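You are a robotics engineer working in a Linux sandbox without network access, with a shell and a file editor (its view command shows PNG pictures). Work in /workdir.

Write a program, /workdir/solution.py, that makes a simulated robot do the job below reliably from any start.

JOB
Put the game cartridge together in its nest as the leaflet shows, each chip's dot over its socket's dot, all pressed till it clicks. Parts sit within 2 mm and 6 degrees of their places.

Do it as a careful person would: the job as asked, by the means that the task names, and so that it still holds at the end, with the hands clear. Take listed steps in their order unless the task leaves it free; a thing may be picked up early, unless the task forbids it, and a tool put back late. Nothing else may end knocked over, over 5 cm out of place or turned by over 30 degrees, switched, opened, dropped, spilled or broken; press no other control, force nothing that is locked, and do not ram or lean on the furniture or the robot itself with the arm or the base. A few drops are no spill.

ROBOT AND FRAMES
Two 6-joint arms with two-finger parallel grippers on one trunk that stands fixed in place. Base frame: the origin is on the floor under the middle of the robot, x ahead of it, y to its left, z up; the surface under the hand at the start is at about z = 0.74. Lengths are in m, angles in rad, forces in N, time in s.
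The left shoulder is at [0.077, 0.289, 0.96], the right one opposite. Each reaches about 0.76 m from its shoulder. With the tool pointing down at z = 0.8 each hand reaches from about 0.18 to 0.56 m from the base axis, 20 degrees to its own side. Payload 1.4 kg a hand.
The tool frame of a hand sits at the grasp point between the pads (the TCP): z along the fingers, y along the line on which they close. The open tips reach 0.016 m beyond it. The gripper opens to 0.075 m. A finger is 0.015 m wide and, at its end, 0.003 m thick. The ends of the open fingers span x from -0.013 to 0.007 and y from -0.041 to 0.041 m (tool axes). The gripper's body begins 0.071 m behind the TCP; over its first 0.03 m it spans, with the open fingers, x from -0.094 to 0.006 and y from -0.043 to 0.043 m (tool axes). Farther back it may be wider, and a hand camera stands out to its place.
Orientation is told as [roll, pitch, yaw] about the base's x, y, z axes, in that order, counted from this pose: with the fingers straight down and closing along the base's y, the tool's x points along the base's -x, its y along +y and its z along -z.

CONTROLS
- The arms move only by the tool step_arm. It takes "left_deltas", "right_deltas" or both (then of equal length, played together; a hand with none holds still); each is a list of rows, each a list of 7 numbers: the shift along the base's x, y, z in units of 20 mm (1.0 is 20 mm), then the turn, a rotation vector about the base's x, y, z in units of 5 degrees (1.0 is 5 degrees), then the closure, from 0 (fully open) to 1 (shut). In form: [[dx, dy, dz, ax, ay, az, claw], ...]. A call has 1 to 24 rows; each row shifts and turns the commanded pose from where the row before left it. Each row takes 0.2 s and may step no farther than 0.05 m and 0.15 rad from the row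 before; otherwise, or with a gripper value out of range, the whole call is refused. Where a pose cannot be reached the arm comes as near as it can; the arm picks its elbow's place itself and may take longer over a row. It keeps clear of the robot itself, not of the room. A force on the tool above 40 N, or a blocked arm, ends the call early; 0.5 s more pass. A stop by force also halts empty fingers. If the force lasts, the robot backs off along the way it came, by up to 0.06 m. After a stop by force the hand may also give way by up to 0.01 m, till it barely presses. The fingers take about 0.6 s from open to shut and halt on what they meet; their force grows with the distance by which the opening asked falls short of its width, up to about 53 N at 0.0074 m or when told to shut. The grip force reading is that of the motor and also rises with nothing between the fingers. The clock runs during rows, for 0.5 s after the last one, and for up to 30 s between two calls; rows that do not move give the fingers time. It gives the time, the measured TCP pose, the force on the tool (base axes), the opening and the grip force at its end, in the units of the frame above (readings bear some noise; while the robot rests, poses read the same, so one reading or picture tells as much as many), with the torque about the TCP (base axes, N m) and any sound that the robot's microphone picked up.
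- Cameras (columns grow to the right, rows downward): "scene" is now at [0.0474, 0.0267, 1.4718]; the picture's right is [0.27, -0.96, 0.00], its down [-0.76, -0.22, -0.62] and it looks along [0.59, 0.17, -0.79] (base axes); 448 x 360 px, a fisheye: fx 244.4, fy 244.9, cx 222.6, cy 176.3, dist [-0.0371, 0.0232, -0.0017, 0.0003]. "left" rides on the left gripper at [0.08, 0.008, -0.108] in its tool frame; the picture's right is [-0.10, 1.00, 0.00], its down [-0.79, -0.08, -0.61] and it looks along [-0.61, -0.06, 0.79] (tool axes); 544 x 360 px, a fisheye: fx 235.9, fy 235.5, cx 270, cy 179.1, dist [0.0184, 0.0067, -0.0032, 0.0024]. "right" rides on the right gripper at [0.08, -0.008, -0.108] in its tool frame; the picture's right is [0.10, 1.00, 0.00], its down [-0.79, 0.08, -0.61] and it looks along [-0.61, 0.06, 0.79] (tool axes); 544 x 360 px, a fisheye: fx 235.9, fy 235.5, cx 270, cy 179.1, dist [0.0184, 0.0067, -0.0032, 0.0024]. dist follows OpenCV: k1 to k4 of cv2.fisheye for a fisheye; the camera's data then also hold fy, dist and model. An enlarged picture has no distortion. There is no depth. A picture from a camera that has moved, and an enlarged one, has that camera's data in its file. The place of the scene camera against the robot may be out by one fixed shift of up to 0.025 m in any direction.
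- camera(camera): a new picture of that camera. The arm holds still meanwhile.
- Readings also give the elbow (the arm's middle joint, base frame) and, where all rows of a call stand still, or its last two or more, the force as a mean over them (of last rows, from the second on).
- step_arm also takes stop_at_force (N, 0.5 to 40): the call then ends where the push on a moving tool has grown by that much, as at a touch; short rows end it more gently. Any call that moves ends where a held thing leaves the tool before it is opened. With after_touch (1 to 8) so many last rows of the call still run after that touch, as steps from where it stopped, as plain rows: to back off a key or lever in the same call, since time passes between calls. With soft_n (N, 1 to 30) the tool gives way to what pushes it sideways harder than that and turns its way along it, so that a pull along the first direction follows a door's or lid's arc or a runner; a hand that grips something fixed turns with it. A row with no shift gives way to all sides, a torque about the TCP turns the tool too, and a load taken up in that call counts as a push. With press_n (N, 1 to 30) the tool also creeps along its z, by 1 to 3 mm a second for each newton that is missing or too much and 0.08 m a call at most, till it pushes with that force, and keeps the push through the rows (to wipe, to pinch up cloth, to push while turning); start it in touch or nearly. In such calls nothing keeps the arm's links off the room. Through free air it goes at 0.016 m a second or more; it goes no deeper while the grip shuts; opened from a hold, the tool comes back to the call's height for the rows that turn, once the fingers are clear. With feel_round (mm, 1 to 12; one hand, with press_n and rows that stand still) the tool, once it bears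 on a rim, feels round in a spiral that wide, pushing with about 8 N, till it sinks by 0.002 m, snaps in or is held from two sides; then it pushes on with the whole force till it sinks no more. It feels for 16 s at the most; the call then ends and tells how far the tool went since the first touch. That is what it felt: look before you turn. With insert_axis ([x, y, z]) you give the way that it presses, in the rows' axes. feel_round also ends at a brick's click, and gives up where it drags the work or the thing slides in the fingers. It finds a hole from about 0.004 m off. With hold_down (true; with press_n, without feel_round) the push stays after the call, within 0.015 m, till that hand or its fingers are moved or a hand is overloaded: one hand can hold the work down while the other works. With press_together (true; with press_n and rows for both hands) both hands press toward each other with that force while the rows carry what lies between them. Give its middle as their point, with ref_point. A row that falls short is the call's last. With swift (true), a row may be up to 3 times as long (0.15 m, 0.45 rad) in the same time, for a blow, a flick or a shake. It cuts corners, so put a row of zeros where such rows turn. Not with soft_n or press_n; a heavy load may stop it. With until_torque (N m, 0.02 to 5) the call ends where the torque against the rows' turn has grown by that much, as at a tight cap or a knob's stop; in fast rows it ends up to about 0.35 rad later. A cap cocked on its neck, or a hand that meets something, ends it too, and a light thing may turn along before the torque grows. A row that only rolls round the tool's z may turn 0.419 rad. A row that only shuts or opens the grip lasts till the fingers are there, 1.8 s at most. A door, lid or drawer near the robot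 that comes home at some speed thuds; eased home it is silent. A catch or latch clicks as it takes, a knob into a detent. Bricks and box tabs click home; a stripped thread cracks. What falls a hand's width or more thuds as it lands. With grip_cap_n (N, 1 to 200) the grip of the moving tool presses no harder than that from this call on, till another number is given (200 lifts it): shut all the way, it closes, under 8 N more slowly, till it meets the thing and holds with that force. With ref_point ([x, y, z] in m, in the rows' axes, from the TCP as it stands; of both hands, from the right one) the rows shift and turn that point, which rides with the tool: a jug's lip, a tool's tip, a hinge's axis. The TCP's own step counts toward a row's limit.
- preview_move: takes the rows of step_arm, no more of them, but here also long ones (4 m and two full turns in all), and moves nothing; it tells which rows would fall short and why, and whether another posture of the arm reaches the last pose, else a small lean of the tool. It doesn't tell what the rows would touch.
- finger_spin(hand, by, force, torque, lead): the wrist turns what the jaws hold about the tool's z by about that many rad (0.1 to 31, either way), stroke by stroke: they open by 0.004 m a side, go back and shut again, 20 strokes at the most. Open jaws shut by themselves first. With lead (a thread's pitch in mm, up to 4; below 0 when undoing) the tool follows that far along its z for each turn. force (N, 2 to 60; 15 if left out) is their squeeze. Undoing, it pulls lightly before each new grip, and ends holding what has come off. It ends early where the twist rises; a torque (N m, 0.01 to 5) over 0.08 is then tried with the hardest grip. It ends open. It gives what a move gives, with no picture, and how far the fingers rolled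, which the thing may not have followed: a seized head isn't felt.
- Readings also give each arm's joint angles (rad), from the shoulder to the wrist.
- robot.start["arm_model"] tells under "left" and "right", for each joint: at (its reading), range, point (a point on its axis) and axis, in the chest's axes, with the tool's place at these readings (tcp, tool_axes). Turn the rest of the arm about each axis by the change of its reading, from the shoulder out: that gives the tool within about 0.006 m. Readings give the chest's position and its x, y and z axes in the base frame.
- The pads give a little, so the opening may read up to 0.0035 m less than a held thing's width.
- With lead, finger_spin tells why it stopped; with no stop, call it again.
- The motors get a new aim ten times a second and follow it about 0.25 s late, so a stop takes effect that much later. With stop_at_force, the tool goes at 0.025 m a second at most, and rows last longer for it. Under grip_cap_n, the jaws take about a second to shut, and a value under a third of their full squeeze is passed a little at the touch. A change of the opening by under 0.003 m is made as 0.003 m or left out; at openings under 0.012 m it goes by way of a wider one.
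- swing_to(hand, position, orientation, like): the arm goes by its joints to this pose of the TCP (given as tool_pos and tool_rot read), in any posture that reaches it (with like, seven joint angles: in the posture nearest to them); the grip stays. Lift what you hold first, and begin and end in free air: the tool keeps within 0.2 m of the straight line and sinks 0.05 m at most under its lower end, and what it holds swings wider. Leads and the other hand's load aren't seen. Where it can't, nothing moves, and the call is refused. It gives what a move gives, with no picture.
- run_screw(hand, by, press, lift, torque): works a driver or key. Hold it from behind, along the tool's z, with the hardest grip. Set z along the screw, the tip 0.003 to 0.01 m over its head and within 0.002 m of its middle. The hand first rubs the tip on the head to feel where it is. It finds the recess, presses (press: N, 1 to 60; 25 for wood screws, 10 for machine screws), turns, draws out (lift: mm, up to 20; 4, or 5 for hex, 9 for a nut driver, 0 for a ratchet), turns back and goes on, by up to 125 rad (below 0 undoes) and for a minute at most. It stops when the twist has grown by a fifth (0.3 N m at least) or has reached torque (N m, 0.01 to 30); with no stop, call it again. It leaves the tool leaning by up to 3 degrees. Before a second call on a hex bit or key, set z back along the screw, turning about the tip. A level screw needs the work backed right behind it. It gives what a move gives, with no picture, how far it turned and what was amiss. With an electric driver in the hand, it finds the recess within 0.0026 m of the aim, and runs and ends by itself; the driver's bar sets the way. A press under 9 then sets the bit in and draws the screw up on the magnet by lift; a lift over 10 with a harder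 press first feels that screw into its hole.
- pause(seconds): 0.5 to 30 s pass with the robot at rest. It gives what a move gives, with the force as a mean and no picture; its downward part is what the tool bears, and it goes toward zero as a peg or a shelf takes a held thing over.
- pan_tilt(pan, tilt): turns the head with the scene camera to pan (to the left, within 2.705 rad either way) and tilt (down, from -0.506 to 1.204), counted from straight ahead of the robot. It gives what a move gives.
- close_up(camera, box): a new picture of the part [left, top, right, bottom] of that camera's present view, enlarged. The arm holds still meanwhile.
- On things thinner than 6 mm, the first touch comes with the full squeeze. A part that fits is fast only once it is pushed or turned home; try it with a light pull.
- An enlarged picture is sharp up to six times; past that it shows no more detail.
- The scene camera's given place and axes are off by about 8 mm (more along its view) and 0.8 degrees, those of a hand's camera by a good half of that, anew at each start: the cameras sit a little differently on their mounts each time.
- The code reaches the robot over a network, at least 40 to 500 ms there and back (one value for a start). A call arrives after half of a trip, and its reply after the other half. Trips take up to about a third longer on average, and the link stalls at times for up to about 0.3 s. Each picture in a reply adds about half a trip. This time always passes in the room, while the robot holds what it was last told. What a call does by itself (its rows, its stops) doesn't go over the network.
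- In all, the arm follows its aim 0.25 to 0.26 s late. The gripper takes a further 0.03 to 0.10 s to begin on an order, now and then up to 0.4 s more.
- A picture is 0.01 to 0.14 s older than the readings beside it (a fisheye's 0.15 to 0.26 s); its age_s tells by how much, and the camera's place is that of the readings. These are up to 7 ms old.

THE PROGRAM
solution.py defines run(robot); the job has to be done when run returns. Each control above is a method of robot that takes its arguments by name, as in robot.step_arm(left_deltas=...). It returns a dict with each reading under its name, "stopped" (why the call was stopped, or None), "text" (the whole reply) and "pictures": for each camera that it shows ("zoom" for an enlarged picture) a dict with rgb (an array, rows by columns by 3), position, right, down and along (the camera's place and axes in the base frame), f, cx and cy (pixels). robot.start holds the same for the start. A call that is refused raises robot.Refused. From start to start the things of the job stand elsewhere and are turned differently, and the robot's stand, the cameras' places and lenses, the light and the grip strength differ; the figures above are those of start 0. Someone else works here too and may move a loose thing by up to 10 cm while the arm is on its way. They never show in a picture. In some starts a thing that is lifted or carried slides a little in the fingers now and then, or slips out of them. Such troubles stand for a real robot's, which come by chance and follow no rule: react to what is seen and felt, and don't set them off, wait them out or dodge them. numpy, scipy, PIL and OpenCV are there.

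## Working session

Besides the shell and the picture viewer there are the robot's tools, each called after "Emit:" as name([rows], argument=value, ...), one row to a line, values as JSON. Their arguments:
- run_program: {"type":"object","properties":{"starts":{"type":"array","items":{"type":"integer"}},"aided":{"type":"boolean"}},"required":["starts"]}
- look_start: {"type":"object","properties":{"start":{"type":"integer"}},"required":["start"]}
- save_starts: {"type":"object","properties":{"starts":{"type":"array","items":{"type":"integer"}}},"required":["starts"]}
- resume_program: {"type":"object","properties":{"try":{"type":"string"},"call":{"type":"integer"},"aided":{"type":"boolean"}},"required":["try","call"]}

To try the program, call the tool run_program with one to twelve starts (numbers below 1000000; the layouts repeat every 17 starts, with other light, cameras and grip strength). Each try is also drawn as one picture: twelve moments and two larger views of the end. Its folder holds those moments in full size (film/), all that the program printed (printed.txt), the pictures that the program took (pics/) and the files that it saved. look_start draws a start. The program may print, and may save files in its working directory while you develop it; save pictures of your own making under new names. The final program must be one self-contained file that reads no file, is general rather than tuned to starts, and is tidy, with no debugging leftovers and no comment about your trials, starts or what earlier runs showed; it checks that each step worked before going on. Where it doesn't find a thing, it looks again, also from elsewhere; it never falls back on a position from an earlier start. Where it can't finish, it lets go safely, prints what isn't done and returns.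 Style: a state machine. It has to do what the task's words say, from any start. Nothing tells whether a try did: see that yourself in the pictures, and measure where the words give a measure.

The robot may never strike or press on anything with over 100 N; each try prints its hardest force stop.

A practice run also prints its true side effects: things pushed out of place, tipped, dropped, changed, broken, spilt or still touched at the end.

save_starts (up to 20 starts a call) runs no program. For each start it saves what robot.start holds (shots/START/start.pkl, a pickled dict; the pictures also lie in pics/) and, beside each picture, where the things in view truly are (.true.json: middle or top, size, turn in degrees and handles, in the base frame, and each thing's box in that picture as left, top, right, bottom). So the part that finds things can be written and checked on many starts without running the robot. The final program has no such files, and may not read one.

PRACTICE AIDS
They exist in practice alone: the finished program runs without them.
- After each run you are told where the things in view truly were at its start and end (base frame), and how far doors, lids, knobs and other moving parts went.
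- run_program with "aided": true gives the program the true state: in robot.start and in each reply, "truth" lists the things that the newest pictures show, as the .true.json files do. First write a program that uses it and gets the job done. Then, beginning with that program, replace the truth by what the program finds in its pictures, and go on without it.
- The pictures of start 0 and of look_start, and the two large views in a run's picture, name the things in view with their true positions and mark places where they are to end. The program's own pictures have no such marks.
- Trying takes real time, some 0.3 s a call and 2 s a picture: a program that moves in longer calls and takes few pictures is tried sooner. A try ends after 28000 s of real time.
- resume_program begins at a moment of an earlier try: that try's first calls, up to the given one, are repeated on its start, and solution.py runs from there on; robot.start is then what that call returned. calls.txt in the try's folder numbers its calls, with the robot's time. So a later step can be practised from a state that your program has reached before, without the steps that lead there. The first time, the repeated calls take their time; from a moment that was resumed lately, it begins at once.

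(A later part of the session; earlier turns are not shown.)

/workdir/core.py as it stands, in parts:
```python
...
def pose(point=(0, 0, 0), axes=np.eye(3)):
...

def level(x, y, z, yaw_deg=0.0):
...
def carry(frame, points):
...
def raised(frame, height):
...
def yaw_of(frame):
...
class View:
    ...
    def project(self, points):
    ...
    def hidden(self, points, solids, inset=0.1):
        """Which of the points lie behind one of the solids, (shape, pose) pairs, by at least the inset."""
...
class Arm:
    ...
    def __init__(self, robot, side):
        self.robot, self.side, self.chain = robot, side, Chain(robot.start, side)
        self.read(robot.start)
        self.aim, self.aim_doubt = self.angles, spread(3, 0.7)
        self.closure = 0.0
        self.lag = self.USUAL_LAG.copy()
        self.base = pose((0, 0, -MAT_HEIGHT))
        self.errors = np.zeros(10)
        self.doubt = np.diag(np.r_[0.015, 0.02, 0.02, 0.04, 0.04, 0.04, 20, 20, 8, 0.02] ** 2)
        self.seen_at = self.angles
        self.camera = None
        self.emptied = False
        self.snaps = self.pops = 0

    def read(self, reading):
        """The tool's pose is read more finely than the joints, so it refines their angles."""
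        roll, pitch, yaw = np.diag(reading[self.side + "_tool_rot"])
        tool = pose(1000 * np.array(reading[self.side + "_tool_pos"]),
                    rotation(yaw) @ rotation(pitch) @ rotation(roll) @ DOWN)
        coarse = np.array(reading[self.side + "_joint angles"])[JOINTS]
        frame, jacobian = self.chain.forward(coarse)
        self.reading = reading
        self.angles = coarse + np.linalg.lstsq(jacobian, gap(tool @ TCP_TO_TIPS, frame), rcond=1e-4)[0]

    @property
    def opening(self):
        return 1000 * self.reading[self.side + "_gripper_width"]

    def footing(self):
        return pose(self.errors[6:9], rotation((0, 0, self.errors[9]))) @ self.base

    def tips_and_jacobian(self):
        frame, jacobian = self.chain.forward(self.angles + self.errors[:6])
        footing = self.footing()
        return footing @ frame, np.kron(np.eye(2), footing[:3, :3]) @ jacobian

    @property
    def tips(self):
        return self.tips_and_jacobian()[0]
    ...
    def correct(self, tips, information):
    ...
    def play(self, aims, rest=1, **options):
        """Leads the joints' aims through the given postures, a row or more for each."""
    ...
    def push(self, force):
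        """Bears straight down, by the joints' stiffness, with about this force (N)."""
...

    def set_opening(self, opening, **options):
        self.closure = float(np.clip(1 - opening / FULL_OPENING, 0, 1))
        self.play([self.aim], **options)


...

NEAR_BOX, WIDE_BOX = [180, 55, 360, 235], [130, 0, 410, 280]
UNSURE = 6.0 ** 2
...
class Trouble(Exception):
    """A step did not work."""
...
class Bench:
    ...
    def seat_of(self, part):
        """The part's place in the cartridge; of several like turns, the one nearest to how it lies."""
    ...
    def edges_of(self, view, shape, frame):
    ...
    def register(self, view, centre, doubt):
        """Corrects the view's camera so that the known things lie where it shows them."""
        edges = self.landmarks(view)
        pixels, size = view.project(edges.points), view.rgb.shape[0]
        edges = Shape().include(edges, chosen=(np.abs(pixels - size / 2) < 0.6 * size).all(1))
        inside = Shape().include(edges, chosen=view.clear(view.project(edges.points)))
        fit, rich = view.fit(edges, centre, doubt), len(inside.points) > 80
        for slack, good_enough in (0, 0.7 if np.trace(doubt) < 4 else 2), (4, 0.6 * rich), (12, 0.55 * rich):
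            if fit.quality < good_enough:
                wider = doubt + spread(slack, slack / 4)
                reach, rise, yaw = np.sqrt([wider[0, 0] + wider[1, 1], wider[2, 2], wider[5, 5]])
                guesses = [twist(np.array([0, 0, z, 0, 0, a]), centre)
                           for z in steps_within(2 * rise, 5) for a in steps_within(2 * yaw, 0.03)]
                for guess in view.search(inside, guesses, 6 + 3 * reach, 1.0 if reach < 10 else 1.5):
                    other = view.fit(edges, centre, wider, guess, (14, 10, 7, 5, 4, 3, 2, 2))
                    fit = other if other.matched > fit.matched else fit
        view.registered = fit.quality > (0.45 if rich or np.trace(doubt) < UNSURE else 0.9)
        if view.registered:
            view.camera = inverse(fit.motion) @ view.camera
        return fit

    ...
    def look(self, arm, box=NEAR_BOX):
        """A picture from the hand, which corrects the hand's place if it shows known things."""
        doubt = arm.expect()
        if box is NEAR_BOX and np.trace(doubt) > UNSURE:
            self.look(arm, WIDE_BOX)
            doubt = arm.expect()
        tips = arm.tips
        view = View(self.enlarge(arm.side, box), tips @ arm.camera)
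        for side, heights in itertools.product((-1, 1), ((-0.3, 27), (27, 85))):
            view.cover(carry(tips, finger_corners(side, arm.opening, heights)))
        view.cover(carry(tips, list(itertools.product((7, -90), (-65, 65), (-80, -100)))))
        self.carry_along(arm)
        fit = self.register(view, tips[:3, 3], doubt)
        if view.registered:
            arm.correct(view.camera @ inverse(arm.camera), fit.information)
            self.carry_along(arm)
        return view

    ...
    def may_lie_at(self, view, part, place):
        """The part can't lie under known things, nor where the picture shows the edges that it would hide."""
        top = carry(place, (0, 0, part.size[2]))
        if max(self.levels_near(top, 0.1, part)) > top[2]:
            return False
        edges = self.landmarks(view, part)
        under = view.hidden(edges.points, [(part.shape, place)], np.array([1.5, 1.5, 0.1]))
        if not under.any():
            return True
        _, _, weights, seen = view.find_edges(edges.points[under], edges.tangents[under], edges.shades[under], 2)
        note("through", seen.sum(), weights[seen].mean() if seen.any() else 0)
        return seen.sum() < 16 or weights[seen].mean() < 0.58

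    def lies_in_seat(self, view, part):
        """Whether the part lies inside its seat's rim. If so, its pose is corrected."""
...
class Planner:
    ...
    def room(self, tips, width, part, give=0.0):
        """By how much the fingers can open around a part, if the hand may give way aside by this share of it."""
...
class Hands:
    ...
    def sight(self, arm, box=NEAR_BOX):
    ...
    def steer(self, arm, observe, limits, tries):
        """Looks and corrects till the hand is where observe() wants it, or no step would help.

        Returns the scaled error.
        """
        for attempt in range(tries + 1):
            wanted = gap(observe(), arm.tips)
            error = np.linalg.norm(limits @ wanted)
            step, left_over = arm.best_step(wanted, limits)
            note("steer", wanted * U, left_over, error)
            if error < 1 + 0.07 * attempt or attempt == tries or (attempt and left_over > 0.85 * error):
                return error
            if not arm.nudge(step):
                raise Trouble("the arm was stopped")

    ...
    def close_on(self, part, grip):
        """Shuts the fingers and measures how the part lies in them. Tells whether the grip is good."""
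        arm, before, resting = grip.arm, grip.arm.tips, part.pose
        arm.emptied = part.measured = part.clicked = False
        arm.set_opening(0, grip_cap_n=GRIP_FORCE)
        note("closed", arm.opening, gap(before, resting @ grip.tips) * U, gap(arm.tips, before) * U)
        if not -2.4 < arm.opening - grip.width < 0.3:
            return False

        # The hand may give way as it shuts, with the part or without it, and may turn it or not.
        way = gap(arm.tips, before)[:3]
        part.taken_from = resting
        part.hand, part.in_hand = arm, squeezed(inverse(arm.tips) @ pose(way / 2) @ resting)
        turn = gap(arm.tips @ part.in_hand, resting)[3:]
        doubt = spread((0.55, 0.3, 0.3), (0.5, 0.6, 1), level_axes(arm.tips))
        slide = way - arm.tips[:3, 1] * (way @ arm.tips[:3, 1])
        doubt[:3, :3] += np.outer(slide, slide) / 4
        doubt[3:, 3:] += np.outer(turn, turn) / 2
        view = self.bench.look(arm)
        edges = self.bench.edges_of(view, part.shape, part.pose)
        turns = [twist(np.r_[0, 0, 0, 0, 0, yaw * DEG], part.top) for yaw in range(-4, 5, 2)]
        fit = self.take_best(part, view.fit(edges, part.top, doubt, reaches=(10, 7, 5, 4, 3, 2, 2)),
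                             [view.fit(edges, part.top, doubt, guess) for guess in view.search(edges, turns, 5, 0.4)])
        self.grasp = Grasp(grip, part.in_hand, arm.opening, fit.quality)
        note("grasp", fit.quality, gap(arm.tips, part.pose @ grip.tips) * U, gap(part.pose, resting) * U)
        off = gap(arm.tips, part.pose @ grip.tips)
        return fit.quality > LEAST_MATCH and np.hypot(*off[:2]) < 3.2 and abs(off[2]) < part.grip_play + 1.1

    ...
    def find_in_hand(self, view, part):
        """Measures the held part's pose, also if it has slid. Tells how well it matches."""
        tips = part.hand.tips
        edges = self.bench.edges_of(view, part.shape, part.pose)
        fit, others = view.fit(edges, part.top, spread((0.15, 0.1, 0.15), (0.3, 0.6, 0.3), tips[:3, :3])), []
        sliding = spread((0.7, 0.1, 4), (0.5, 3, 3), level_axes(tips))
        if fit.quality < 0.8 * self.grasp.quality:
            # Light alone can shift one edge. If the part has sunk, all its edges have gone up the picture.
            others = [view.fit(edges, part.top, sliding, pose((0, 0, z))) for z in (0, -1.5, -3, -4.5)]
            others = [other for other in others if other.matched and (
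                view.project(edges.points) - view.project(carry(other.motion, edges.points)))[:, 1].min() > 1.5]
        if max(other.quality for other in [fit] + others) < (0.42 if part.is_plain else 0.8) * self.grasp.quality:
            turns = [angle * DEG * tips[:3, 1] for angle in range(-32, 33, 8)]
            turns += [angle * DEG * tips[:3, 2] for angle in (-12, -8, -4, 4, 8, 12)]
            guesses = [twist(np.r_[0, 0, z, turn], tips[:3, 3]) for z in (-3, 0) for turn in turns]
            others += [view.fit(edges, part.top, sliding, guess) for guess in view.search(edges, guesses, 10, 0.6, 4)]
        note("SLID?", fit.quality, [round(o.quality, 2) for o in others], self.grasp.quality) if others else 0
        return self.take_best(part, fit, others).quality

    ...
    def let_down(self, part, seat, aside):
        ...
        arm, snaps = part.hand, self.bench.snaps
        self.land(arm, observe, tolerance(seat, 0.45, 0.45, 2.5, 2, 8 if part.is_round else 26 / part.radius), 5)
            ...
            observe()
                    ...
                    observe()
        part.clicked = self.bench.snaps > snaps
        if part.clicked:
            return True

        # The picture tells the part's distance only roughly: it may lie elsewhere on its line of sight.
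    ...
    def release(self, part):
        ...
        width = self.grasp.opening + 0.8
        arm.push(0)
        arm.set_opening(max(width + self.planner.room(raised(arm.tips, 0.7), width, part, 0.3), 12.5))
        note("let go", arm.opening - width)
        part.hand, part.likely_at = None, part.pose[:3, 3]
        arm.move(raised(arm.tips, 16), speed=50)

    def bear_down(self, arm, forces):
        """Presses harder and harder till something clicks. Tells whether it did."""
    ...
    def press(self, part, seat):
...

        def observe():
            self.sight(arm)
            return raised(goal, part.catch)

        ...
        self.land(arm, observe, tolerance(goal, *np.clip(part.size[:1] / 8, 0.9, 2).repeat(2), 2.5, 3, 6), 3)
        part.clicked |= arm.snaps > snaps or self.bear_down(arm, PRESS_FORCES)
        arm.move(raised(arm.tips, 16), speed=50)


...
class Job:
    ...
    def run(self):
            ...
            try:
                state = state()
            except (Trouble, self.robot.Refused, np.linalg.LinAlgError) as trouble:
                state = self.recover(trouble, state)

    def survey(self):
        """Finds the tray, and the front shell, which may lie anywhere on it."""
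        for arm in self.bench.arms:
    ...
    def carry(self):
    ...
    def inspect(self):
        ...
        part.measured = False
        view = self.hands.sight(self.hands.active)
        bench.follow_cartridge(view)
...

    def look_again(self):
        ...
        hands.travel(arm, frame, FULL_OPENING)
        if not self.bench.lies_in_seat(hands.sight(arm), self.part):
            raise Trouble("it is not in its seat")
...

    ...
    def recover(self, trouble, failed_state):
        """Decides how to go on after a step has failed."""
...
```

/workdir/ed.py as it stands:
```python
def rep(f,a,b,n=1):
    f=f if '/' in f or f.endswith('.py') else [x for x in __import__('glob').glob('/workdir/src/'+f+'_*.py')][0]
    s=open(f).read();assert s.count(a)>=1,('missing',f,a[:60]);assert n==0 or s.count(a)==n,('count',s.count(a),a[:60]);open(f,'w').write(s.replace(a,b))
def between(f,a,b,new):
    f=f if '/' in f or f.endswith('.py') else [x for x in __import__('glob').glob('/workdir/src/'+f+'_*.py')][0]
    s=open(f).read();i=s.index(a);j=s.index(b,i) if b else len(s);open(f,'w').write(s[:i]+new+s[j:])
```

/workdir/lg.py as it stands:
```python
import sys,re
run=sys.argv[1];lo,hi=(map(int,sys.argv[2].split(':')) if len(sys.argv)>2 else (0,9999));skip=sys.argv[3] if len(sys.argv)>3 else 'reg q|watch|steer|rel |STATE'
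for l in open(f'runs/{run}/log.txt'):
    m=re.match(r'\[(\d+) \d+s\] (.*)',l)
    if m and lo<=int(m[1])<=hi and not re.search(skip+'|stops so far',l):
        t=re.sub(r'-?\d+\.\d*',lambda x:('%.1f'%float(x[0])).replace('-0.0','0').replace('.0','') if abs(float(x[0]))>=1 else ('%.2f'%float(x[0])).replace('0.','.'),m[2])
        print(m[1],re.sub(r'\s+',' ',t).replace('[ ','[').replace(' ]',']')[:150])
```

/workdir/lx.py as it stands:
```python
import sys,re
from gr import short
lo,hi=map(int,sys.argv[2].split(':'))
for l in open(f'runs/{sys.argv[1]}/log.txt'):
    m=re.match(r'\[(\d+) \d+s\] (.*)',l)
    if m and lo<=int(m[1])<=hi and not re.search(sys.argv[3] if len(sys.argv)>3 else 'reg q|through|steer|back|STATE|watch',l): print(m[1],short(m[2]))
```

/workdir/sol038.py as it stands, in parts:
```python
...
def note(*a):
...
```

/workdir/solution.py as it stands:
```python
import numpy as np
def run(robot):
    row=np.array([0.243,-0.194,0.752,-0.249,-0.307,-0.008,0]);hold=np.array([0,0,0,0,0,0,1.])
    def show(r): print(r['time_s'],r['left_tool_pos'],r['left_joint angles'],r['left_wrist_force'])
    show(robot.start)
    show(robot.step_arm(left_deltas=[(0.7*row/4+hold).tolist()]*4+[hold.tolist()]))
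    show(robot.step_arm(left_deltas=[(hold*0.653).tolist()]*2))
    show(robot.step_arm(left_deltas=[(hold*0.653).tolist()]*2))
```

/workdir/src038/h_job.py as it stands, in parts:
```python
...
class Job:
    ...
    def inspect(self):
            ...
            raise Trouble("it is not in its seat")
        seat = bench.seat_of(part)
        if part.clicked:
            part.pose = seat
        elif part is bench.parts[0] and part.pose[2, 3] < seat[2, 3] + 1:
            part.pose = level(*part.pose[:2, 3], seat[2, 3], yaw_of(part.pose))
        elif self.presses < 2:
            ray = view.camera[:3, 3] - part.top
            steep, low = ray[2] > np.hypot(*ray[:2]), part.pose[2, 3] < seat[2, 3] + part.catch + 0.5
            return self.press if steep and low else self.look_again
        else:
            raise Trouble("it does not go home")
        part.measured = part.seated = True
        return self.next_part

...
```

Emit:
resume_program(try="038_start45", call=162)

```text
start 45: the program ran to its end; ended at 174 s after 3 calls; force stops 0; side effects: none; picture: runs/040_start45/film.png
truly, at the start (base frame, m): cartridge board middle [0.495, 0.15, 0.763], turned 90.0 degrees; game chip middle [0.51, -0.115, 0.762], turned -90.0 degrees; save chip middle [0.44, -0.115, 0.762], turned 90.0 degrees; lock chip middle [0.37, -0.115, 0.762], turned 0.0 degrees; coin cell middle [0.475, -0.18, 0.759], turned -90.0 degrees; tin shield middle [0.405, -0.18, 0.759], turned -90.0 degrees; cartridge front shell middle [0.387, 0.0, 0.754], turned -90.0 degrees; teal job tray middle [0.425, 0.01, 0.767], turned -90.0 degrees; cartridge back shell middle [0.46, 0.01, 0.76], turned -90.0 degrees; leaflet middle [0.68, 0.01, 0.873], turned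 -90.0 degrees
truly, at the end (base frame, m): cartridge board middle [0.46, 0.01, 0.763], turned -90.0 degrees; game chip middle [0.474, 0.018, 0.767], turned -90.0 degrees; save chip middle [0.44, -0.115, 0.762], turned 90.0 degrees; lock chip middle [0.37, -0.115, 0.762], turned 0.0 degrees; coin cell middle [0.475, -0.18, 0.759], turned -90.0 degrees; tin shield middle [0.405, -0.18, 0.759], turned -90.0 degrees; cartridge front shell middle [0.387, 0.0, 0.754], turned -90.0 degrees; cartridge back shell middle [0.46, 0.01, 0.76], turned -90.0 degrees; teal job tray middle [0.425, 0.01, 0.767], turned -90.0 degrees; leaflet middle [0.68, 0.01, 0.873], turned -90.0 degrees; white parts box inner wall middle [0.372, -0.7, 0.741], turned to 0.0 degrees (shut 90.0, open 0.0); white parts box wall top middle [0.372, -0.725, 0.741], turned to -0.0 degrees (shut 90.0, open 0.0); white parts box right front ear middle [0.263, -0.749, 0.741], turned to -0.0 degrees (shut 90.0, open 0.0); white parts box front wall middle [0.372, -0.751, 0.741], turned to -0.0 degrees (shut 90.0, open 0.0)
truly, parts that move: white parts box inner wall turns from 90 (shut) to 0 (open) degrees: 0 at the start, 0 to 0 on the way, 0 at the end; white parts box wall top turns from 90 (shut) to 0 (open) degrees: -0 at the start, -0 to -0 on the way, -0 at the end; white parts box right front ear turns from 90 (shut) to 0 (open) degrees: -0 at the start, -0 to -0 on the way, -0 at the end; white parts box front wall turns from 90 (shut) to 0 (open) degrees: -0 at the start, -0 to -0 on the way, -0 at the end
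169.9 [0.4708, -0.0032, 0.7889] [0.681, 1.112, 0.0, 0.876, 1.018, 1.504, -0.867] [1.4, -1.9, 4.7]
171.5 [0.4716, -0.0038, 0.7901] [0.681, 1.112, 0.0, 0.871, 1.018, 1.506, -0.867] [1.7, -2.1, 2.1]
172.7 [0.4704, -0.0028, 0.79] [0.681, 1.108, 0.0, 0.878, 1.018, 1.506, -0.867] [-4.7, 3.9, 0.1]
173.7 [0.4705, -0.0028, 0.79] [0.681, 1.108, 0.0, 0.878, 1.018, 1.506, -0.867] [-4.1, 3.6, 0.0]
```

```bash
cd /workdir && cat rg.py | head -30; python3 - <<'E'
import glob,re,numpy as np
A=[]
for d in glob.glob('runs/03[58]*'):
    try: L=open(d+'/log.txt').read().splitlines()
    except: continue
    st=''
    for l in L:
        m=re.match(r'\[(\d+) \d+s\] (.*)',l)
        if not m: continue
        t=m[2]
        if t.startswith('STATE'): st=' '.join(t.split()[1:3])
        if t.startswith('steer'):
            v=np.array(re.findall(r'-?\d+\.?\d*',t)[:3],float);n=np.linalg.norm(v);A.append(n)
            if n>9: print(d[5:],m[1],st,t[:70])
print(len(A),np.percentile(A,[50,90,99]))
E
cat dev.py | head -60
```

```text
import sys,glob,re,numpy as np,pickle,collections
rows=[]
for d in sorted(sum((glob.glob(f'runs/{p}*') for p in sys.argv[1:]),[])):
    try: rec=pickle.load(open(d+'/rec.pkl','rb'))
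    except: continue
    st=''
    for l in open(d+'/log.txt'):
        m=re.match(r'\[(\d+) \d+s\] (.*)',l)
        if not m: continue
        t=m[2]
        if t.startswith('STATE'): st=' '.join(t.split()[1:3])
        m2=re.match(r'\s*reg q (\S+) (\d+) \[(.*?)\] sd \[(.*?)\]',t)
        if m2:
            k=rec['log'][int(m[1])-1][1]
            if k.get('camera')=='scene': continue
            rows.append((d[5:],int(m[1]),st,k['box'][2]-k['box'][0]>250,float(m2[1]),int(m2[2]),np.array(m2[3].split(),float),np.array(m2[4].split(),float)))
if __name__=='__main__':
  G=collections.defaultdict(list)
  for r in rows:
    if r[0] in('038_start46','038_start47'): continue
    G[r[2],r[3]].append(r)
  for k in sorted(G):
    g=G[k]
    if len(g)<8: continue
    q=np.array([r[4] for r in g]);n=np.array([r[5] for r in g]);z=np.array([np.abs(r[6][:3]/r[7]).max() for r in g])
    print(k,len(g),'q',np.percentile(q,[0,10,50]).round(2),'seen',np.percentile(n,[0,10,50]).astype(int),'z',np.percentile(z,[50,90,100]).round(1))
038_start42 80 pick game steer [-5.11  4.12 -7.27  0.58  0.93  0.32] 0.26 4.48
038_start45 189 pick game steer [-5.88  3.92 -7.36  1.05  1.15  0.25] 0.15 4.63
038_start45 191 pick game steer [ 6.33 -3.82 10.62 -0.84 -0.89  0.02] 0.16 5.37
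038_start45 194 pick game steer [ -7.82   4.92 -14.14   0.99   0.4    0.67] 0.42 6.91
038_start45 254 pick game steer [-8.27  6.28 -9.67  0.11 -2.21  0.48] 1.17 6.77
038_start45 256 pick game steer [ 7.31 -5.48  7.24 -2.22 -3.59 -0.53] 1.17 5.95
035_start38 148 insert game steer [-6.44 -2.76 -8.63 -0.46  1.29  0.16] 0.42 9.23
035_start38 512 press front steer [ 2.62  7.56  4.14  0.6  -0.94  0.06] 0.13 3.88
038_start47 448 insert front steer [ 2.23 11.39  1.42 -0.79 -0.78 -0.55] 0.72 25.23
038_start47 450 insert front steer [-0.44 12.72 -0.42 -2.24  0.01  0.19] 0.73 28.42
038_start47 464 insert front steer [ 0.5  54.67 -3.7  -3.57  0.08  0.27] 1.23 122.64
038_start47 532 insert front steer [ 5.04  6.15 -5.24 -1.83  2.08  0.45] 1.73 22.04
038_start47 536 insert front steer [-3.64 27.16 -2.63 -4.8  -5.76 -0.95] 1.39 61.89
038_start47 538 insert front steer [  0.25  22.57 -14.04   2.74   0.49   0.05] 0.28 57.3
038_start47 540 insert front steer [  2.18  29.54 -12.92  -1.2    1.04   0.74] 1.03 72.6
038_start47 545 insert front steer [ -0.74  34.3  -12.99   0.35  -1.88  -0.44] 0.47 82.13
038_start47 575 insert front steer [ -2.44  14.45 -25.14   0.53   0.5   -0.26] 0.66 45.17
038_start50 367 press tin steer [17.85 13.62 -6.43 -1.03 -1.1   0.07] 0.0 12.67
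038_start50 409 insert front steer [-6.59  5.16 -8.85  1.27  1.17  0.01] 1.01 11.71
035_start36 472 insert front steer [ -8.93   6.72 -15.4    1.89   2.04   0.02] 0.18 13.6
2068 [2.00614022 4.37285053 8.73837597]
import pickle, time
np.set_printoptions(precision=2,suppress=True,linewidth=220)
VIEWS=[];STATE=dict(n=0,t=0,draw=None)
U=np.array([1,1,1,57.3,57.3,57.3]);LOG=[]
def note(*a):
    LOG.append(' '.join([f"[{STATE['n']} {STATE['t']:.0f}s]"]+[str(round(float(x),2) if isinstance(x,(float,np.floating)) else x) for x in a]))
    if STATE['draw']: print(LOG[-1][:300])
    if not STATE['draw']: open('log.txt','a').write(LOG[-1]+'\n')
class Recorder:
    def __init__(s,robot): s._r=robot;s.start=robot.start;s.Refused=robot.Refused;s.log=[]
    def __getattr__(s,m):
        def call(**k):
            r=getattr(s._r,m)(**k);STATE['n']+=1;STATE['t']=r.get('time_s',STATE['t'])
            s.log.append((m,k,{**r,'pictures':{c:{a:b for a,b in p.items() if a!='rgb'} for c,p in r.get('pictures',{}).items()}}))
            if r.get('stopped'): note('STOPPED',r['stopped'])
            if m=='step_arm':
                for l in r['text'].splitlines():
                    if 'out of reach' in l or not l.startswith(('stop','time_s','left','right','chest','head ')): note('TEXT',l[:400])
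            return r
        return call
    def save(s):
        if not STATE['draw']: pickle.dump(dict(start=s.start,log=s.log),open('rec.pkl','wb'))
_reg=Bench.register
def _register(self,view,centre,doubt):
    c0=view.camera.copy();fit=_reg(self,view,centre,doubt)
    m=np.r_[carry(inverse(fit.motion),centre)-centre,-rotation_vector(fit.motion[:3,:3])/DEG]
    note('  reg q',fit.quality,fit.seen,m,'sd',np.sqrt(np.diag(doubt))[:3].round(1));STATE['view']=view
    if STATE['draw']: STATE['draw'](self,view)
    return fit
Bench.register=_register
_refit=Bench.refit
def _refit2(self,view,*a,**k):
    q=_refit(self,view,*a,**k)
    if STATE['draw']: STATE['draw'](self,view)
    return q
Bench.refit=_refit2
_seat=Bench.lies_in_seat
def _seat2(self,view,*a):
    q=_seat(self,view,*a)
    if STATE['draw']: STATE['draw'](self,view)
    return q
Bench.lies_in_seat=_seat2
_near=Bench.find_near
def _near2(self,view,part,*a):
    f=_near(self,view,part,*a)
    note('found',f is not None and np.r_[f[:3,3],yaw_of(f),tilt_of(f)])
    if STATE['draw'] and f is not None:
        o=part.pose;part.pose=f;STATE['draw'](self,view);part.pose=o
    return f
Bench.find_near=_near2
_watch=Hands.watch
def _watch2(self,*a,**k):
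    v=_watch(self,*a,**k)
    if STATE['draw']: STATE['draw'](self.bench,v)
    return v
Hands.watch=_watch2
def run(robot):
    rec=Recorder(robot)
    try: Job(rec).run()
    finally: rec.save()
```

```bash
cd /workdir && python3 - <<'E'
import sys;sys.argv=['x','035','038']
import rg,numpy as np
np.set_printoptions(precision=1,suppress=True,linewidth=200)
for r in rg.rows:
    z=np.abs(r[6][:3]/r[7]).max()
    if 0.45<r[4]<0.68 and z>3.5: print(r[0],r[1],r[2],'W' if r[3] else 'n',r[4],r[5],r[6],r[7],round(z,1))
n=[ (r[7]**2).sum() for r in rg.rows if not r[3]]
print(len(n),np.mean(np.array(n)>12),np.mean(np.array(n)>20))
E
```

```text
035_start38 512 press front n 0.65 291 [-0.3 -6.5 -1.1 -0.6  0.4 -0.1] [0.8 0.9 0.9] 7.2
035_start40 370 inspect tin n 0.5 1245 [ -0.8  -0.8 -11.7   0.1  -2.7  -0. ] [1.6 1.6 1.7] 6.9
038_start45 77 insert board n 0.67 387 [-0.6 -0.6  3.3 -0.  -0.1 -0. ] [0.8 0.8 0.9] 3.7
038_start45 156 insert game n 0.61 773 [-1.2  1.4 -3.2  0.3  0.4  0.1] [0.8 0.9 0.9] 3.6
038_start45 166 inspect game n 0.66 928 [-0.8  0.1 -3.5  0.1  0.2 -0.1] [0.8 0.9 0.9] 3.8
038_start46 340 pick tin n 0.49 912 [ -0.1   1.2 -11.1  -1.8  -4.8  -0.6] [0.7 0.8 0.6] 18.5
038_start46 367 set_down tin W 0.58 593 [ 0.3 -2.9  6.   1.5  0.5  1. ] [0.9 0.8 0.7] 8.6
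038_start47 448 insert front n 0.59 224 [-0.4 -9.5 -1.9  1.1  0.2  0.7] [0.9 0.9 0.9] 10.5
038_start47 450 insert front n 0.49 266 [  0.1 -15.   -0.1   0.7   0.2  -0.1] [0.9 0.9 1. ] 16.7
038_start47 464 insert front n 0.49 239 [ -1.8 -54.7   1.6   2.6  -0.   -0.4] [0.9 0.9 0.9] 60.8
038_start47 526 insert front n 0.56 168 [-0.6 -4.5 -0.3 -0.4  0.3 -0. ] [0.8 0.9 0.9] 5.0
038_start47 528 insert front n 0.46 195 [ 0.2 -5.7 -0.6  2.9  1.4  0.6] [0.8 0.9 0.9] 6.4
038_start47 530 insert front n 0.51 188 [ 3.5 -3.1 -1.3 -1.9  5.5 -0.4] [0.8 1.  1. ] 4.4
038_start47 534 insert front n 0.59 174 [-1.2 -5.7  5.7  0.7  1.5  0.3] [0.8 0.9 0.9] 6.3
038_start47 536 insert front n 0.48 143 [  4.8 -22.2  -0.1   5.    7.6   1.2] [0.8 0.9 0.9] 24.7
038_start47 538 insert front n 0.65 155 [-0.3 -7.   7.2  0.2 -2.   0.5] [0.9 1.1 1. ] 7.2
038_start47 540 insert front n 0.54 134 [-0.5 -6.8  2.9  5.5 -1.8  0. ] [0.8 0.9 0.9] 7.5
038_start47 545 insert front n 0.56 127 [ 0.8 -7.4 -1.6  5.1  1.1  0.5] [0.8 1.  1. ] 7.4
038_start47 551 carry front n 0.47 129 [ 4.2 -0.9  5.4 -1.9 -5.3 -0.2] [1.4 1.5 1.4] 3.8
038_start50 362 inspect tin n 0.58 1119 [  0.1  -0.4 -11.1  -0.   -1.2   0.5] [0.8 0.9 0.9] 12.3
038_start50 365 press tin n 0.53 1307 [ 4.6 -1.1  6.8  0.  10.2 -1. ] [1.7 1.8 1.9] 3.6
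038_start50 382 locate front W 0.56 1257 [ -4.4 -10.9  -5.2   2.   -8.   -0.5] [2.1 2.3 2.2] 4.7
2841 0.044350580781414996 0.024639211545230553
```

```bash
cd /workdir && python3 - <<'E'
from ed import *
# arm
rep('d','''    def set_opening(self, opening, **options):''','''    def ease(self):
        """Stops pressing. If this were sudden or complete, the hand would spring up."""
        rest, slack = self.angles + self.lag.mean(0), 0.2 * (self.lag[1] - self.lag[0])
        self.play(np.linspace(self.aim, np.clip(self.aim, rest - slack, rest + slack), 5)[1:])

    def set_opening(self, opening, **options):''')
rep('d','''        self.emptied = False
        self.snaps''','''        self.lost = self.emptied = False
        self.snaps''')
# bench
rep('e','NEAR_BOX, WIDE_BOX = [180, 55, 360, 235], [130, 0, 410, 280]','NEAR_BOX, MIDDLE_BOX, WIDE_BOX = [180, 55, 360, 235], [162, 20, 378, 236], [130, 0, 410, 280]')
rep('e','''    @property
    def is_plain(self):''','''    @property
    def box(self):
        """The part of a hand camera's view that shows it in the hand, with something beyond it."""
        return MIDDLE_BOX if self.is_large else NEAR_BOX

    @property
    def is_plain(self):''')
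rep('e','''        view.registered = fit.quality > (0.45 if rich or np.trace(doubt) < UNSURE else 0.9)
''','''        surprising = (np.abs(carry(fit.motion, centre) - centre) > 5 * np.sqrt(np.diag(doubt)[:3])).any()
        view.registered = fit.quality > (0.9 if not rich and np.trace(doubt) > UNSURE else 0.62 if surprising else 0.45)
''')
rep('e','''        if box is NEAR_BOX and np.trace(doubt) > UNSURE:''','''        if box is not WIDE_BOX and (arm.lost or np.trace(doubt) > UNSURE / 3):''')
rep('e','''        if view.registered:
            arm.correct(''','''        arm.lost = not view.registered
        if view.registered:
            arm.correct(''')
rep('e','''        under = view.hidden(edges.points, [(part.shape, place)], np.array([1.5, 1.5, 0.1]))
''','''        under = view.hidden(edges.points, [(part.shape, place)], np.array([1.5, 1.5, 0.1])) & (edges.points[:, 2] > 0.1)
''')
# skills
rep('g','''            error = np.linalg.norm(limits @ wanted)
''','''            if np.hypot(*wanted[:2]) > 15:
                raise Trouble("the hand is far from where it should be")
            error = np.linalg.norm(limits @ wanted)
''')
rep('g','''        view = self.bench.look(arm)
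        edges = self.bench.edges_of(view, part.shape, part.pose)
        turns''','''        view = self.bench.look(arm, part.box)
        edges = self.bench.edges_of(view, part.shape, part.pose)
        turns''')
rep('g','''        view = self.bench.look(arm)
        quality =''','''        view = self.bench.look(arm, part.box)
        quality =''')
rep('g','''            self.sight(arm)
            return raised(goal, part.catch)''','''            self.sight(arm, part.box)
            return raised(goal, part.catch)''')
rep('g','''            others = [view.fit(edges, part.top, sliding, pose((0, 0, z))) for z in (0, -1.5, -3, -4.5)]
            others = [other for other in others if other.matched and (
                view.project(edges.points) - view.project(carry(other.motion, edges.points)))[:, 1].min() > 1.5]
''','''            others = [view.fit(edges, part.top, sliding, pose((0, 0, -share * part.grip_depth))) for share in (0, 0.25, 0.5)]
            others = [other for other in others
                      if other.matched and (part.top - carry(other.motion, part.top))[2] < 0.65 * part.grip_depth
                      and (view.project(edges.points) - view.project(carry(other.motion, edges.points)))[:, 1].min() > 1.5]
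''')
between('g','''        arm.push(0)
        arm.set_opening(max(width''','''        part.hand, part.likely_at = None''','''        opening = max(width + self.planner.room(raised(arm.tips, 0.7), width, part, 0.3), 12.5)
        arm.ease()
        arm.set_opening(opening)
        note("let go", arm.opening - width, opening - width)
        if width + 2 < arm.opening < opening - 1:
            # The fingers have met something, and would take it along if they stayed wedged.
            arm.set_opening(max(arm.opening - 3, width + 1))
            note("UNWEDGE", arm.opening - width)
''')
rep('g','''        arm.push(0)
        return arm.snaps''','''        arm.ease()
        return arm.snaps''')
rep('g','''        part.clicked |= arm.snaps > snaps or self.bear_down(arm, PRESS_FORCES)
''','''        if arm.snaps == snaps:
            self.bear_down(arm, PRESS_FORCES)
''')
rep('g','''        part.clicked = self.bench.snaps > snaps
        if part.clicked:
            return True
''','''        if self.bench.snaps > snaps:
            return True
''')
# job
rep('h','''            try:
                state = state()
''','''            snaps = self.bench.snaps
            try:
                state = state()
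''')
rep('h','''                state = self.recover(trouble, state)
''','''                state = self.recover(trouble, state)
            if self.bench.snaps > snaps and self.part and not self.part.hand:
                self.part.clicked = True
''')
rep('h','view = self.hands.sight(self.hands.active)','view = self.hands.sight(self.hands.active, part.box)')
rep('h','self.bench.lies_in_seat(hands.sight(arm), self.part)','self.bench.lies_in_seat(hands.sight(arm, self.part.box), self.part)')
E
grep -n "push(0)\|clicked" src/*.py; python3 lt.py tin 038 | head -30; grep -h "let go" runs/03[58]*/log.txt | wc -l; cat lt.py
```

```text
src/e_bench.py:43:        self.clicked = self.seated = False
src/e_bench.py:290:        play = 0.1 if part.clicked else 0.3
src/e_bench.py:298:        for guess in [] if part.clicked else view.search(edges, turns, 9, 0.6):
src/e_bench.py:303:        note("rest", best.quality, offset * U, part.clicked)
src/e_bench.py:304:        inside = (best.quality > 0.45 and np.hypot(*offset[:2]) < (1.3 if part.clicked else 0.9) and offset[2] < part.rim
src/e_bench.py:306:                  and (part.clicked or self.may_lie_at(view, part, best.motion @ start)))
src/g_skills.py:160:        arm.emptied = part.measured = part.clicked = False
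src/h_job.py:30:                self.part.clicked = True
src/h_job.py:59:        fitted = [part for part in parts if part.clicked]
src/h_job.py:62:            for part in parts[-1:] if parts[-1].clicked else fitted:
src/h_job.py:149:        """Measures how the part lies in its seat. All but the board must have clicked."""
src/h_job.py:157:        if part.clicked:
038_start41 322 tin right 18.1 p-0.0 was 17.4 cmd 28.2 got 28.3 then 28.3 f 0.0 dz -1.9 dxy 0.8 True
038_start42 357 tin left 18.1 p15.0 was 17.4 cmd 25.2 got 25.4 then 25.4 f 0.0 dz -1.3 dxy 1.0 True
038_start43 422 tin right 18.1 p10.0 was 17.2 cmd 25.0 got 25.2 then 25.2 f 0.1 dz -1.3 dxy 0.4 True
038_start44 301 tin left 18.1 p10.0 was 17.3 cmd 21.6 got 21.1 then 21.1 f 0.1 dz -1.0 dxy 1.2 True
038_start45 325 game left 40.4 p5.0 was 39.6 cmd 50.4 got 50.5 then 50.5 f 0.1 dz -4.2 dxy 0.4 False
038_start45 520 lock left 20.1 p15.0 was 19.1 cmd 29.9 got 30.4 then 30.4 f 0.2 dz -4.1 dxy 0.3 False
038_start45 636 tin right 18.1 p-0.0 was 17.5 cmd 28.3 got 28.4 then 28.4 f 0.0 dz -2.1 dxy 0.6 True
038_start45 702 front left 57.1 p1.3 was 57.1 cmd 68.2 got 68.0 then 68.0 f 0.1 dz -5.2 dxy 2.9 False
038_start46 291 tin right 18.1 p-0.0 was 17.5 cmd 28.3 got 28.5 then 28.5 f 0.1 dz -1.1 dxy 0.7 False
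038_start47 401 tin right 18.1 p-0.0 was 17.2 cmd 28.0 got 28.1 then 28.4 f 0.0 dz -2.0 dxy 0.6 True
038_start48 506 tin right 18.1 p25.0 was 17.1 cmd 27.9 got 24.5 then 28.3 f 0.1 dz -2.3 dxy 2.6 True
038_start49 364 tin right 18.1 p10.0 was 17.3 cmd 28.1 got 28.3 then 28.3 f 0.1 dz -2.5 dxy 0.5 True
038_start50 360 tin right 18.1 p10.0 was 17.3 cmd 28.1 got 24.1 then 24.3 f 0.0 dz -11.1 dxy 2.0 False
038_start55 347 tin right 18.1 p-0.0 was 17.6 cmd 28.4 got 28.6 then 28.6 f 0.0 dz -2.7 dxy 0.8 False
038_start56 399 tin right 18.1 p25.0 was 17.2 cmd 21.5 got 21.3 then 21.3 f 0.1 dz -0.7 dxy 1.8 True
189
import sys,glob,re,numpy as np,pickle
for d in sorted(sum((glob.glob(f'runs/{p}*') for p in sys.argv[2:]),[])):
    try: rec=pickle.load(open(d+'/rec.pkl','rb'))
    except: continue
    st='';L=open(d+'/log.txt').read().splitlines()
    for i,l in enumerate(L):
        m=re.match(r'\[(\d+) \d+s\] (.*)',l)
        if not m: continue
        t=m[2]
        if t.startswith('STATE'): st=' '.join(t.split()[1:3])
        if t.startswith('route'): route=' '.join(t.split()[1:3])+' p'+t.split()[4]
        if t.startswith('let go') and st.startswith('insert'):
            n=int(m[1]);_,k,r=rec['log'][n-1];s='left' if 'left_deltas' in k else 'right'
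            cmd=75*(1-k[s+'_deltas'][-1][6]);got=1000*r[s+'_gripper_width'];r0=rec['log'][n-2][2];r2=rec['log'][n][2]
            nxt=[x for x in L[i+1:i+12] if 'reg q' in x][0];j=np.array(re.search(r'\[([^\]]*)\] sd',nxt)[1].split(),float)
            rest=[x for x in L[i+1:i+14] if ' rest ' in x]
            if sys.argv[1] in st or cmd-got>0.5 or abs(j[2])>4: print(d[5:],n,st[7:],route,'was %.1f cmd %.1f got %.1f then %.1f'%(1000*r0[s+'_gripper_width'],cmd,got,1000*r2[s+'_gripper_width']),'f',r[s+'_finger_force'],'dz %.1f'%j[2],'dxy %.1f'%np.hypot(*(1000*(np.array(r[s+'_tool_pos'])-r0[s+'_tool_pos']))[:2]),rest[0].split()[-1] if rest else '')
```

```bash
cd /workdir && python3 - <<'E'
from ed import *
rep('g','if width + 2 < arm.opening < opening - 1:','if arm.opening < opening - 1:')
between('h','''        seat = bench.seat_of(part)
        if part.clicked:''','''        else:
            raise Trouble("it does not go home")''','''        seat = bench.seat_of(part)
        height = part.pose[2, 3] - seat[2, 3]
        if part is bench.parts[0] and height < 1:
            part.pose = level(*part.pose[:2, 3], seat[2, 3], yaw_of(part.pose))
        elif part.clicked or (self.presses == 2 and height < part.catch / 2):
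            part.pose = seat
        elif self.presses < 2:
            ray = view.camera[:3, 3] - part.top
            return self.press if ray[2] > np.hypot(*ray[:2]) and height < part.catch + 0.5 else self.look_again
''')
rep('h','''"""Measures how the part lies in its seat. All but the board must have clicked."""''','''"""Measures how the part lies in its seat. All but the board are pressed till they click or go no deeper."""''')
E
sed -n 143,172p src/h_job.py; python3 build.py; cat t8.py; python3 lx.py 038_start47 425:452 | cut -c1-160
```

```text
                break
        hands.release(part)
        self.presses = 0
        return self.inspect

    def inspect(self):
        """Measures how the part lies in its seat. All but the board are pressed till they click or go no deeper."""
        part, bench = self.part, self.bench
        part.measured = False
        view = self.hands.sight(self.hands.active, part.box)
        bench.follow_cartridge(view)
        if not bench.lies_in_seat(view, part):
            raise Trouble("it is not in its seat")
        seat = bench.seat_of(part)
        height = part.pose[2, 3] - seat[2, 3]
        if part is bench.parts[0] and height < 1:
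            part.pose = level(*part.pose[:2, 3], seat[2, 3], yaw_of(part.pose))
        elif part.clicked or (self.presses == 2 and height < part.catch / 2):
            part.pose = seat
        elif self.presses < 2:
            ray = view.camera[:3, 3] - part.top
            return self.press if ray[2] > np.hypot(*ray[:2]) and height < part.catch + 0.5 else self.look_again
        else:
            raise Trouble("it does not go home")
        part.measured = part.seated = True
        return self.next_part

    def look_again(self):
        """A part on its seat's rim can look as if it were inside, but not from two sides."""
        hands = self.hands
import sys,numpy as np,rpl,core
core.note=lambda *a:0
run,sol=sys.argv[1:3]
S,play=rpl.load(run,sol)
old=S.Hands.find_in_hand
def both(self,view,part,*a,**k):
    if len(a)>1 and a[1]==1 and type(a[1]) is int: return old(self,view,part,*a,**k)
    p,i=part.pose.copy(),part.in_hand.copy()
    core.Hands.take_best
    qn=core.Hands.find_in_hand(self,view,part);new=S.gap(part.pose,p)*S.U
    part.pose,part.in_hand=p.copy(),i.copy()
    q=old(self,view,part,*a,**k);o=S.gap(part.pose,p)*S.U
    if np.abs(new-o).max()>0.05 or np.linalg.norm(o[:3])>1: print(run,S.STATE['n'],part.name,'g%.2f'%self.grasp.quality,'old %.2f'%q,o.round(1),'new %.2f'%qn,new.round(1),file=sys.stderr)
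    return q
S.Hands.find_in_hand=both;S.Hands.take_best=core.Hands.take_best
play()
437 closed 57.1 [-.93 -1.5 -.49 -.45 -.09 -.10] [.44 .33 .18 .12 -.10 -.06]
438 grasp 1 [-.01 -1.4 -.54 -.47 -.15 -.19] [-.37 .48 .43 .14 -.10 .07]
452 TROUBLE the hand's camera shows nothing known
452 route right 57.1 89.5 29.6 True [.59 .19 13.8] 89.5
```

```bash
cd /workdir && python3 lg.py 038_start47 436:447 | cut -c1-150; (for r in 038_start41 038_start43; do python3 t8.py $r sol038.py 2>&1 | cut -c1-170 & done; wait)
```

```text
437 closed 57.1 [-.93 -1.5 -.49 -.45 -.09 -.10] [.44 .33 .18 .12 -.10 -.06]
438 grasp 1 [-.01 -1.4 -.54 -.47 -.15 -.19] [-.37 .48 .43 .14 -.10 .07]
038_start41 252 coin cell g0.77 old 0.69 [-0.1 -0.  -3.8 -0.   1.4  0. ] new 0.55 [ 0.   0.1  0.   0.  -0.1 -0. ]
038_start41 343 front shell g0.99 old 0.99 [ 0.   0.2 -5.6  1.3 -0.1  0.3] new 0.99 [ 0.   0.2 -5.6  1.3 -0.1  0.3]
038_start43 318 coin cell g0.56 old 0.55 [ 0.1  0.1 -3.9 -1.9  0.3 -0.2] new 0.43 [0.  0.  0.  0.1 0.1 0. ]
```

```bash
cd /workdir && grep -H "\] SLID \[" runs/03[58]*/log.txt | cut -c1-120; ls sol03*; grep -n "STATE" runs/038_start47/log.txt | sed -n '/front/p' | head -8
```

```text
runs/035_start29/log.txt:[309 333s] SLID [ 0.1  -0.01  1.37  0.02  2.1   0.12]
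runs/035_start30/log.txt:[276 320s] SLID [ 0.39  0.02  0.28  0.05 -8.65  0.21]
runs/035_start30/log.txt:[280 323s] SLID [-0.33 -0.02 -0.52 -0.15  4.38  0.28]
runs/035_start31/log.txt:[395 506s] SLID [ 5.59  0.18  7.88  0.68 22.38  1.85]
runs/035_start31/log.txt:[399 513s] SLID [4.02 0.   3.31 0.37 2.11 0.59]
runs/035_start31/log.txt:[401 516s] SLID [ 4.05  0.19  1.8   2.14 15.46  2.46]
runs/035_start36/log.txt:[310 377s] SLID [ 0.19  0.    0.97  0.05 -8.72  0.09]
runs/035_start36/log.txt:[381 471s] SLID [ -0.11  -0.01   1.03   0.12 -15.85   0.76]
runs/035_start38/log.txt:[354 478s] SLID [ 0.56  0.06 -2.21 -0.04 -1.03 -0.05]
runs/035_start38/log.txt:[433 582s] SLID [ 0.02 -0.   -0.68 -0.03  1.92  1.19]
runs/038_start41/log.txt:[252 371s] SLID [ 0.16 -0.02  3.83  0.02  1.37 -0.02]
runs/038_start41/log.txt:[343 504s] SLID [ 0.26  0.01  5.6  -0.08  1.27 -0.26]
runs/038_start43/log.txt:[318 369s] SLID [ 1.25  0.04  3.65 -0.18  1.87  0.28]
runs/038_start45/log.txt:[679 681s] SLID [ 0.28 -0.11  3.6   0.47  0.91 -0.32]
runs/038_start46/log.txt:[386 546s] SLID [ 0.16 -0.    0.84  0.14 -2.24 -0.5 ]
runs/038_start47/log.txt:[545 695s] SLID [ 0.46  1.38 -0.02 -0.83 -0.32  0.15]
runs/038_start47/log.txt:[547 697s] SLID [-0.53 -1.25 -0.2   0.66 -0.49  0.08]
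runs/038_start47/log.txt:[575 751s] SLID [-0.39 -0.04  0.08 -0.25 -2.54 -0.02]
runs/038_start47/log.txt:[577 753s] SLID [-0.45  0.06  0.15 -0.36 -3.15 -0.02]
runs/038_start47/log.txt:[579 766s] SLID [-0.45  0.05  0.23 -0.3  -2.83 -0.04]
runs/038_start48/log.txt:[637 832s] SLID [ 1.38 -0.    4.84 -0.34  3.32 -0.04]
runs/038_start49/log.txt:[350 402s] SLID [ 0.33  0.01  1.77  0.01 -0.54  0.16]
sol035.py
sol038.py
458:[403 492s] STATE locate front shell
473:[407 504s] STATE plan front shell
475:[407 504s] STATE pick front shell
504:[440 541s] STATE carry front shell
507:[444 548s] STATE insert front shell
519:[452 556s] STATE plan front shell
521:[452 556s] STATE carry front shell
524:[455 560s] STATE insert front shell
```

```bash
cd /workdir && (python3 t8.py 035_start38 sol035.py; python3 t8.py 038_start45 sol038.py ) 2>&1 | cut -c1-170 > /tmp/a.txt & cd /workdir; (python3 t8.py 038_start49 sol038.py; python3 mkstate.py 038_start47 sol038.py 440 carry) 2>&1 | cut -c1-170 > /tmp/b.txt; wait; cat /tmp/a.txt /tmp/b.txt
```

```text
Traceback (most recent call last):
  File "/workdir/t8.py", line 16, in <module>
    play()
    ~~~~^^
  File "/workdir/rpl.py", line 22, in play
    with contextlib.redirect_stdout(io.StringIO()): S.Job(S.Recorder(Rep())).run()
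                                                    ~~~~~~~~~~~~~~~~~~~~~~~~~~~~^^
  File "/workdir/sol035.py", line 1685, in run
    state = state()
  File "/workdir/sol035.py", line 1777, in pick
    self.hands.pick(self.part, self.grip)
    ~~~~~~~~~~~~~~~^^^^^^^^^^^^^^^^^^^^^^
  File "/workdir/sol035.py", line 1503, in pick
    self.watch(part)
    ~~~~~~~~~~^^^^^^
  File "/workdir/sol035.py", line 1925, in _watch2
    v=_watch(self,*a,**k)
  File "/workdir/sol035.py", line 1567, in watch
    quality = self.find_in_hand(view, part)
  File "/workdir/t8.py", line 10, in both
    qn=core.Hands.find_in_hand(self,view,part);new=S.gap(part.pose,p)*S.U
  File "/workdir/core.py", line 1580, in find_in_hand
    if max(other.quality for other in [fit] + others) < (0.42 if part.is_plain else 0.8) * self.grasp.quality:
                                                                 ^^^^^^^^^^^^^
AttributeError: 'Part' object has no attribute 'is_plain'
038_start45 679 front shell g0.99 old 0.96 [-0.1  0.2 -3.6  0.9  0.5  0.3] new 0.96 [-0.1  0.2 -3.6  0.9  0.5  0.3]
038_start49 350 tin shield g1.00 old 0.97 [-0.  -0.  -1.8  0.5  0.  -0.2] new 0.78 [ 0.   0.1 -1.1  3.8 -0.  -0.1]
```

Emit:
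resume_program(try="038_start47", call=440)

```text
start 47: the program ran to its end; ended at 591 s after 36 calls; force stops 0; side effects: none; picture: runs/041_start47/film.png
truly, at the start (base frame, m): cartridge board middle [0.545, 0.05, 0.763], turned 90.0 degrees; game chip middle [0.56, -0.215, 0.762], turned -90.0 degrees; save chip middle [0.49, -0.215, 0.762], turned 90.0 degrees; lock chip middle [0.42, -0.215, 0.762], turned 0.0 degrees; coin cell middle [0.525, -0.28, 0.759], turned -90.0 degrees; tin shield middle [0.455, -0.28, 0.759], turned -90.0 degrees; cartridge front shell middle [0.454, 0.128, 0.754], turned -90.0 degrees; white parts box inner wall middle [0.422, -0.8, 0.741], turned to 0.0 degrees (shut 90.0, open 0.0); white parts box right front ear middle [0.313, -0.849, 0.741], turned to -0.0 degrees (shut 90.0, open 0.0); white parts box wall top middle [0.422, -0.825, 0.741], turned to -0.0 degrees (shut 90.0, open 0.0)
truly, at the end (base frame, m): cartridge board middle [0.51, -0.09, 0.763], turned -90.0 degrees; game chip middle [0.524, -0.083, 0.766], turned -90.0 degrees; save chip middle [0.497, -0.077, 0.766], turned -90.0 degrees; lock chip middle [0.497, -0.102, 0.766], turned -92.0 degrees; coin cell middle [0.523, -0.119, 0.764], turned 149.0 degrees; tin shield middle [0.496, -0.121, 0.764], turned 91.0 degrees; cartridge front shell middle [0.51, -0.09, 0.768], turned -90.0 degrees; teal job tray middle [0.475, -0.09, 0.767], turned -90.0 degrees; cartridge back shell middle [0.51, -0.09, 0.76], turned -90.0 degrees
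truly, parts that move: white parts box inner wall turns from 90 (shut) to 0 (open) degrees: 0 at the start, 0 to 0 on the way, 0 at the end; white parts box right front ear turns from 90 (shut) to 0 (open) degrees: -0 at the start, -0 to -0 on the way, -0 at the end; white parts box wall top turns from 90 (shut) to 0 (open) degrees: -0 at the start, -0 to -0 on the way, -0 at the end
The cartridge is together.
```

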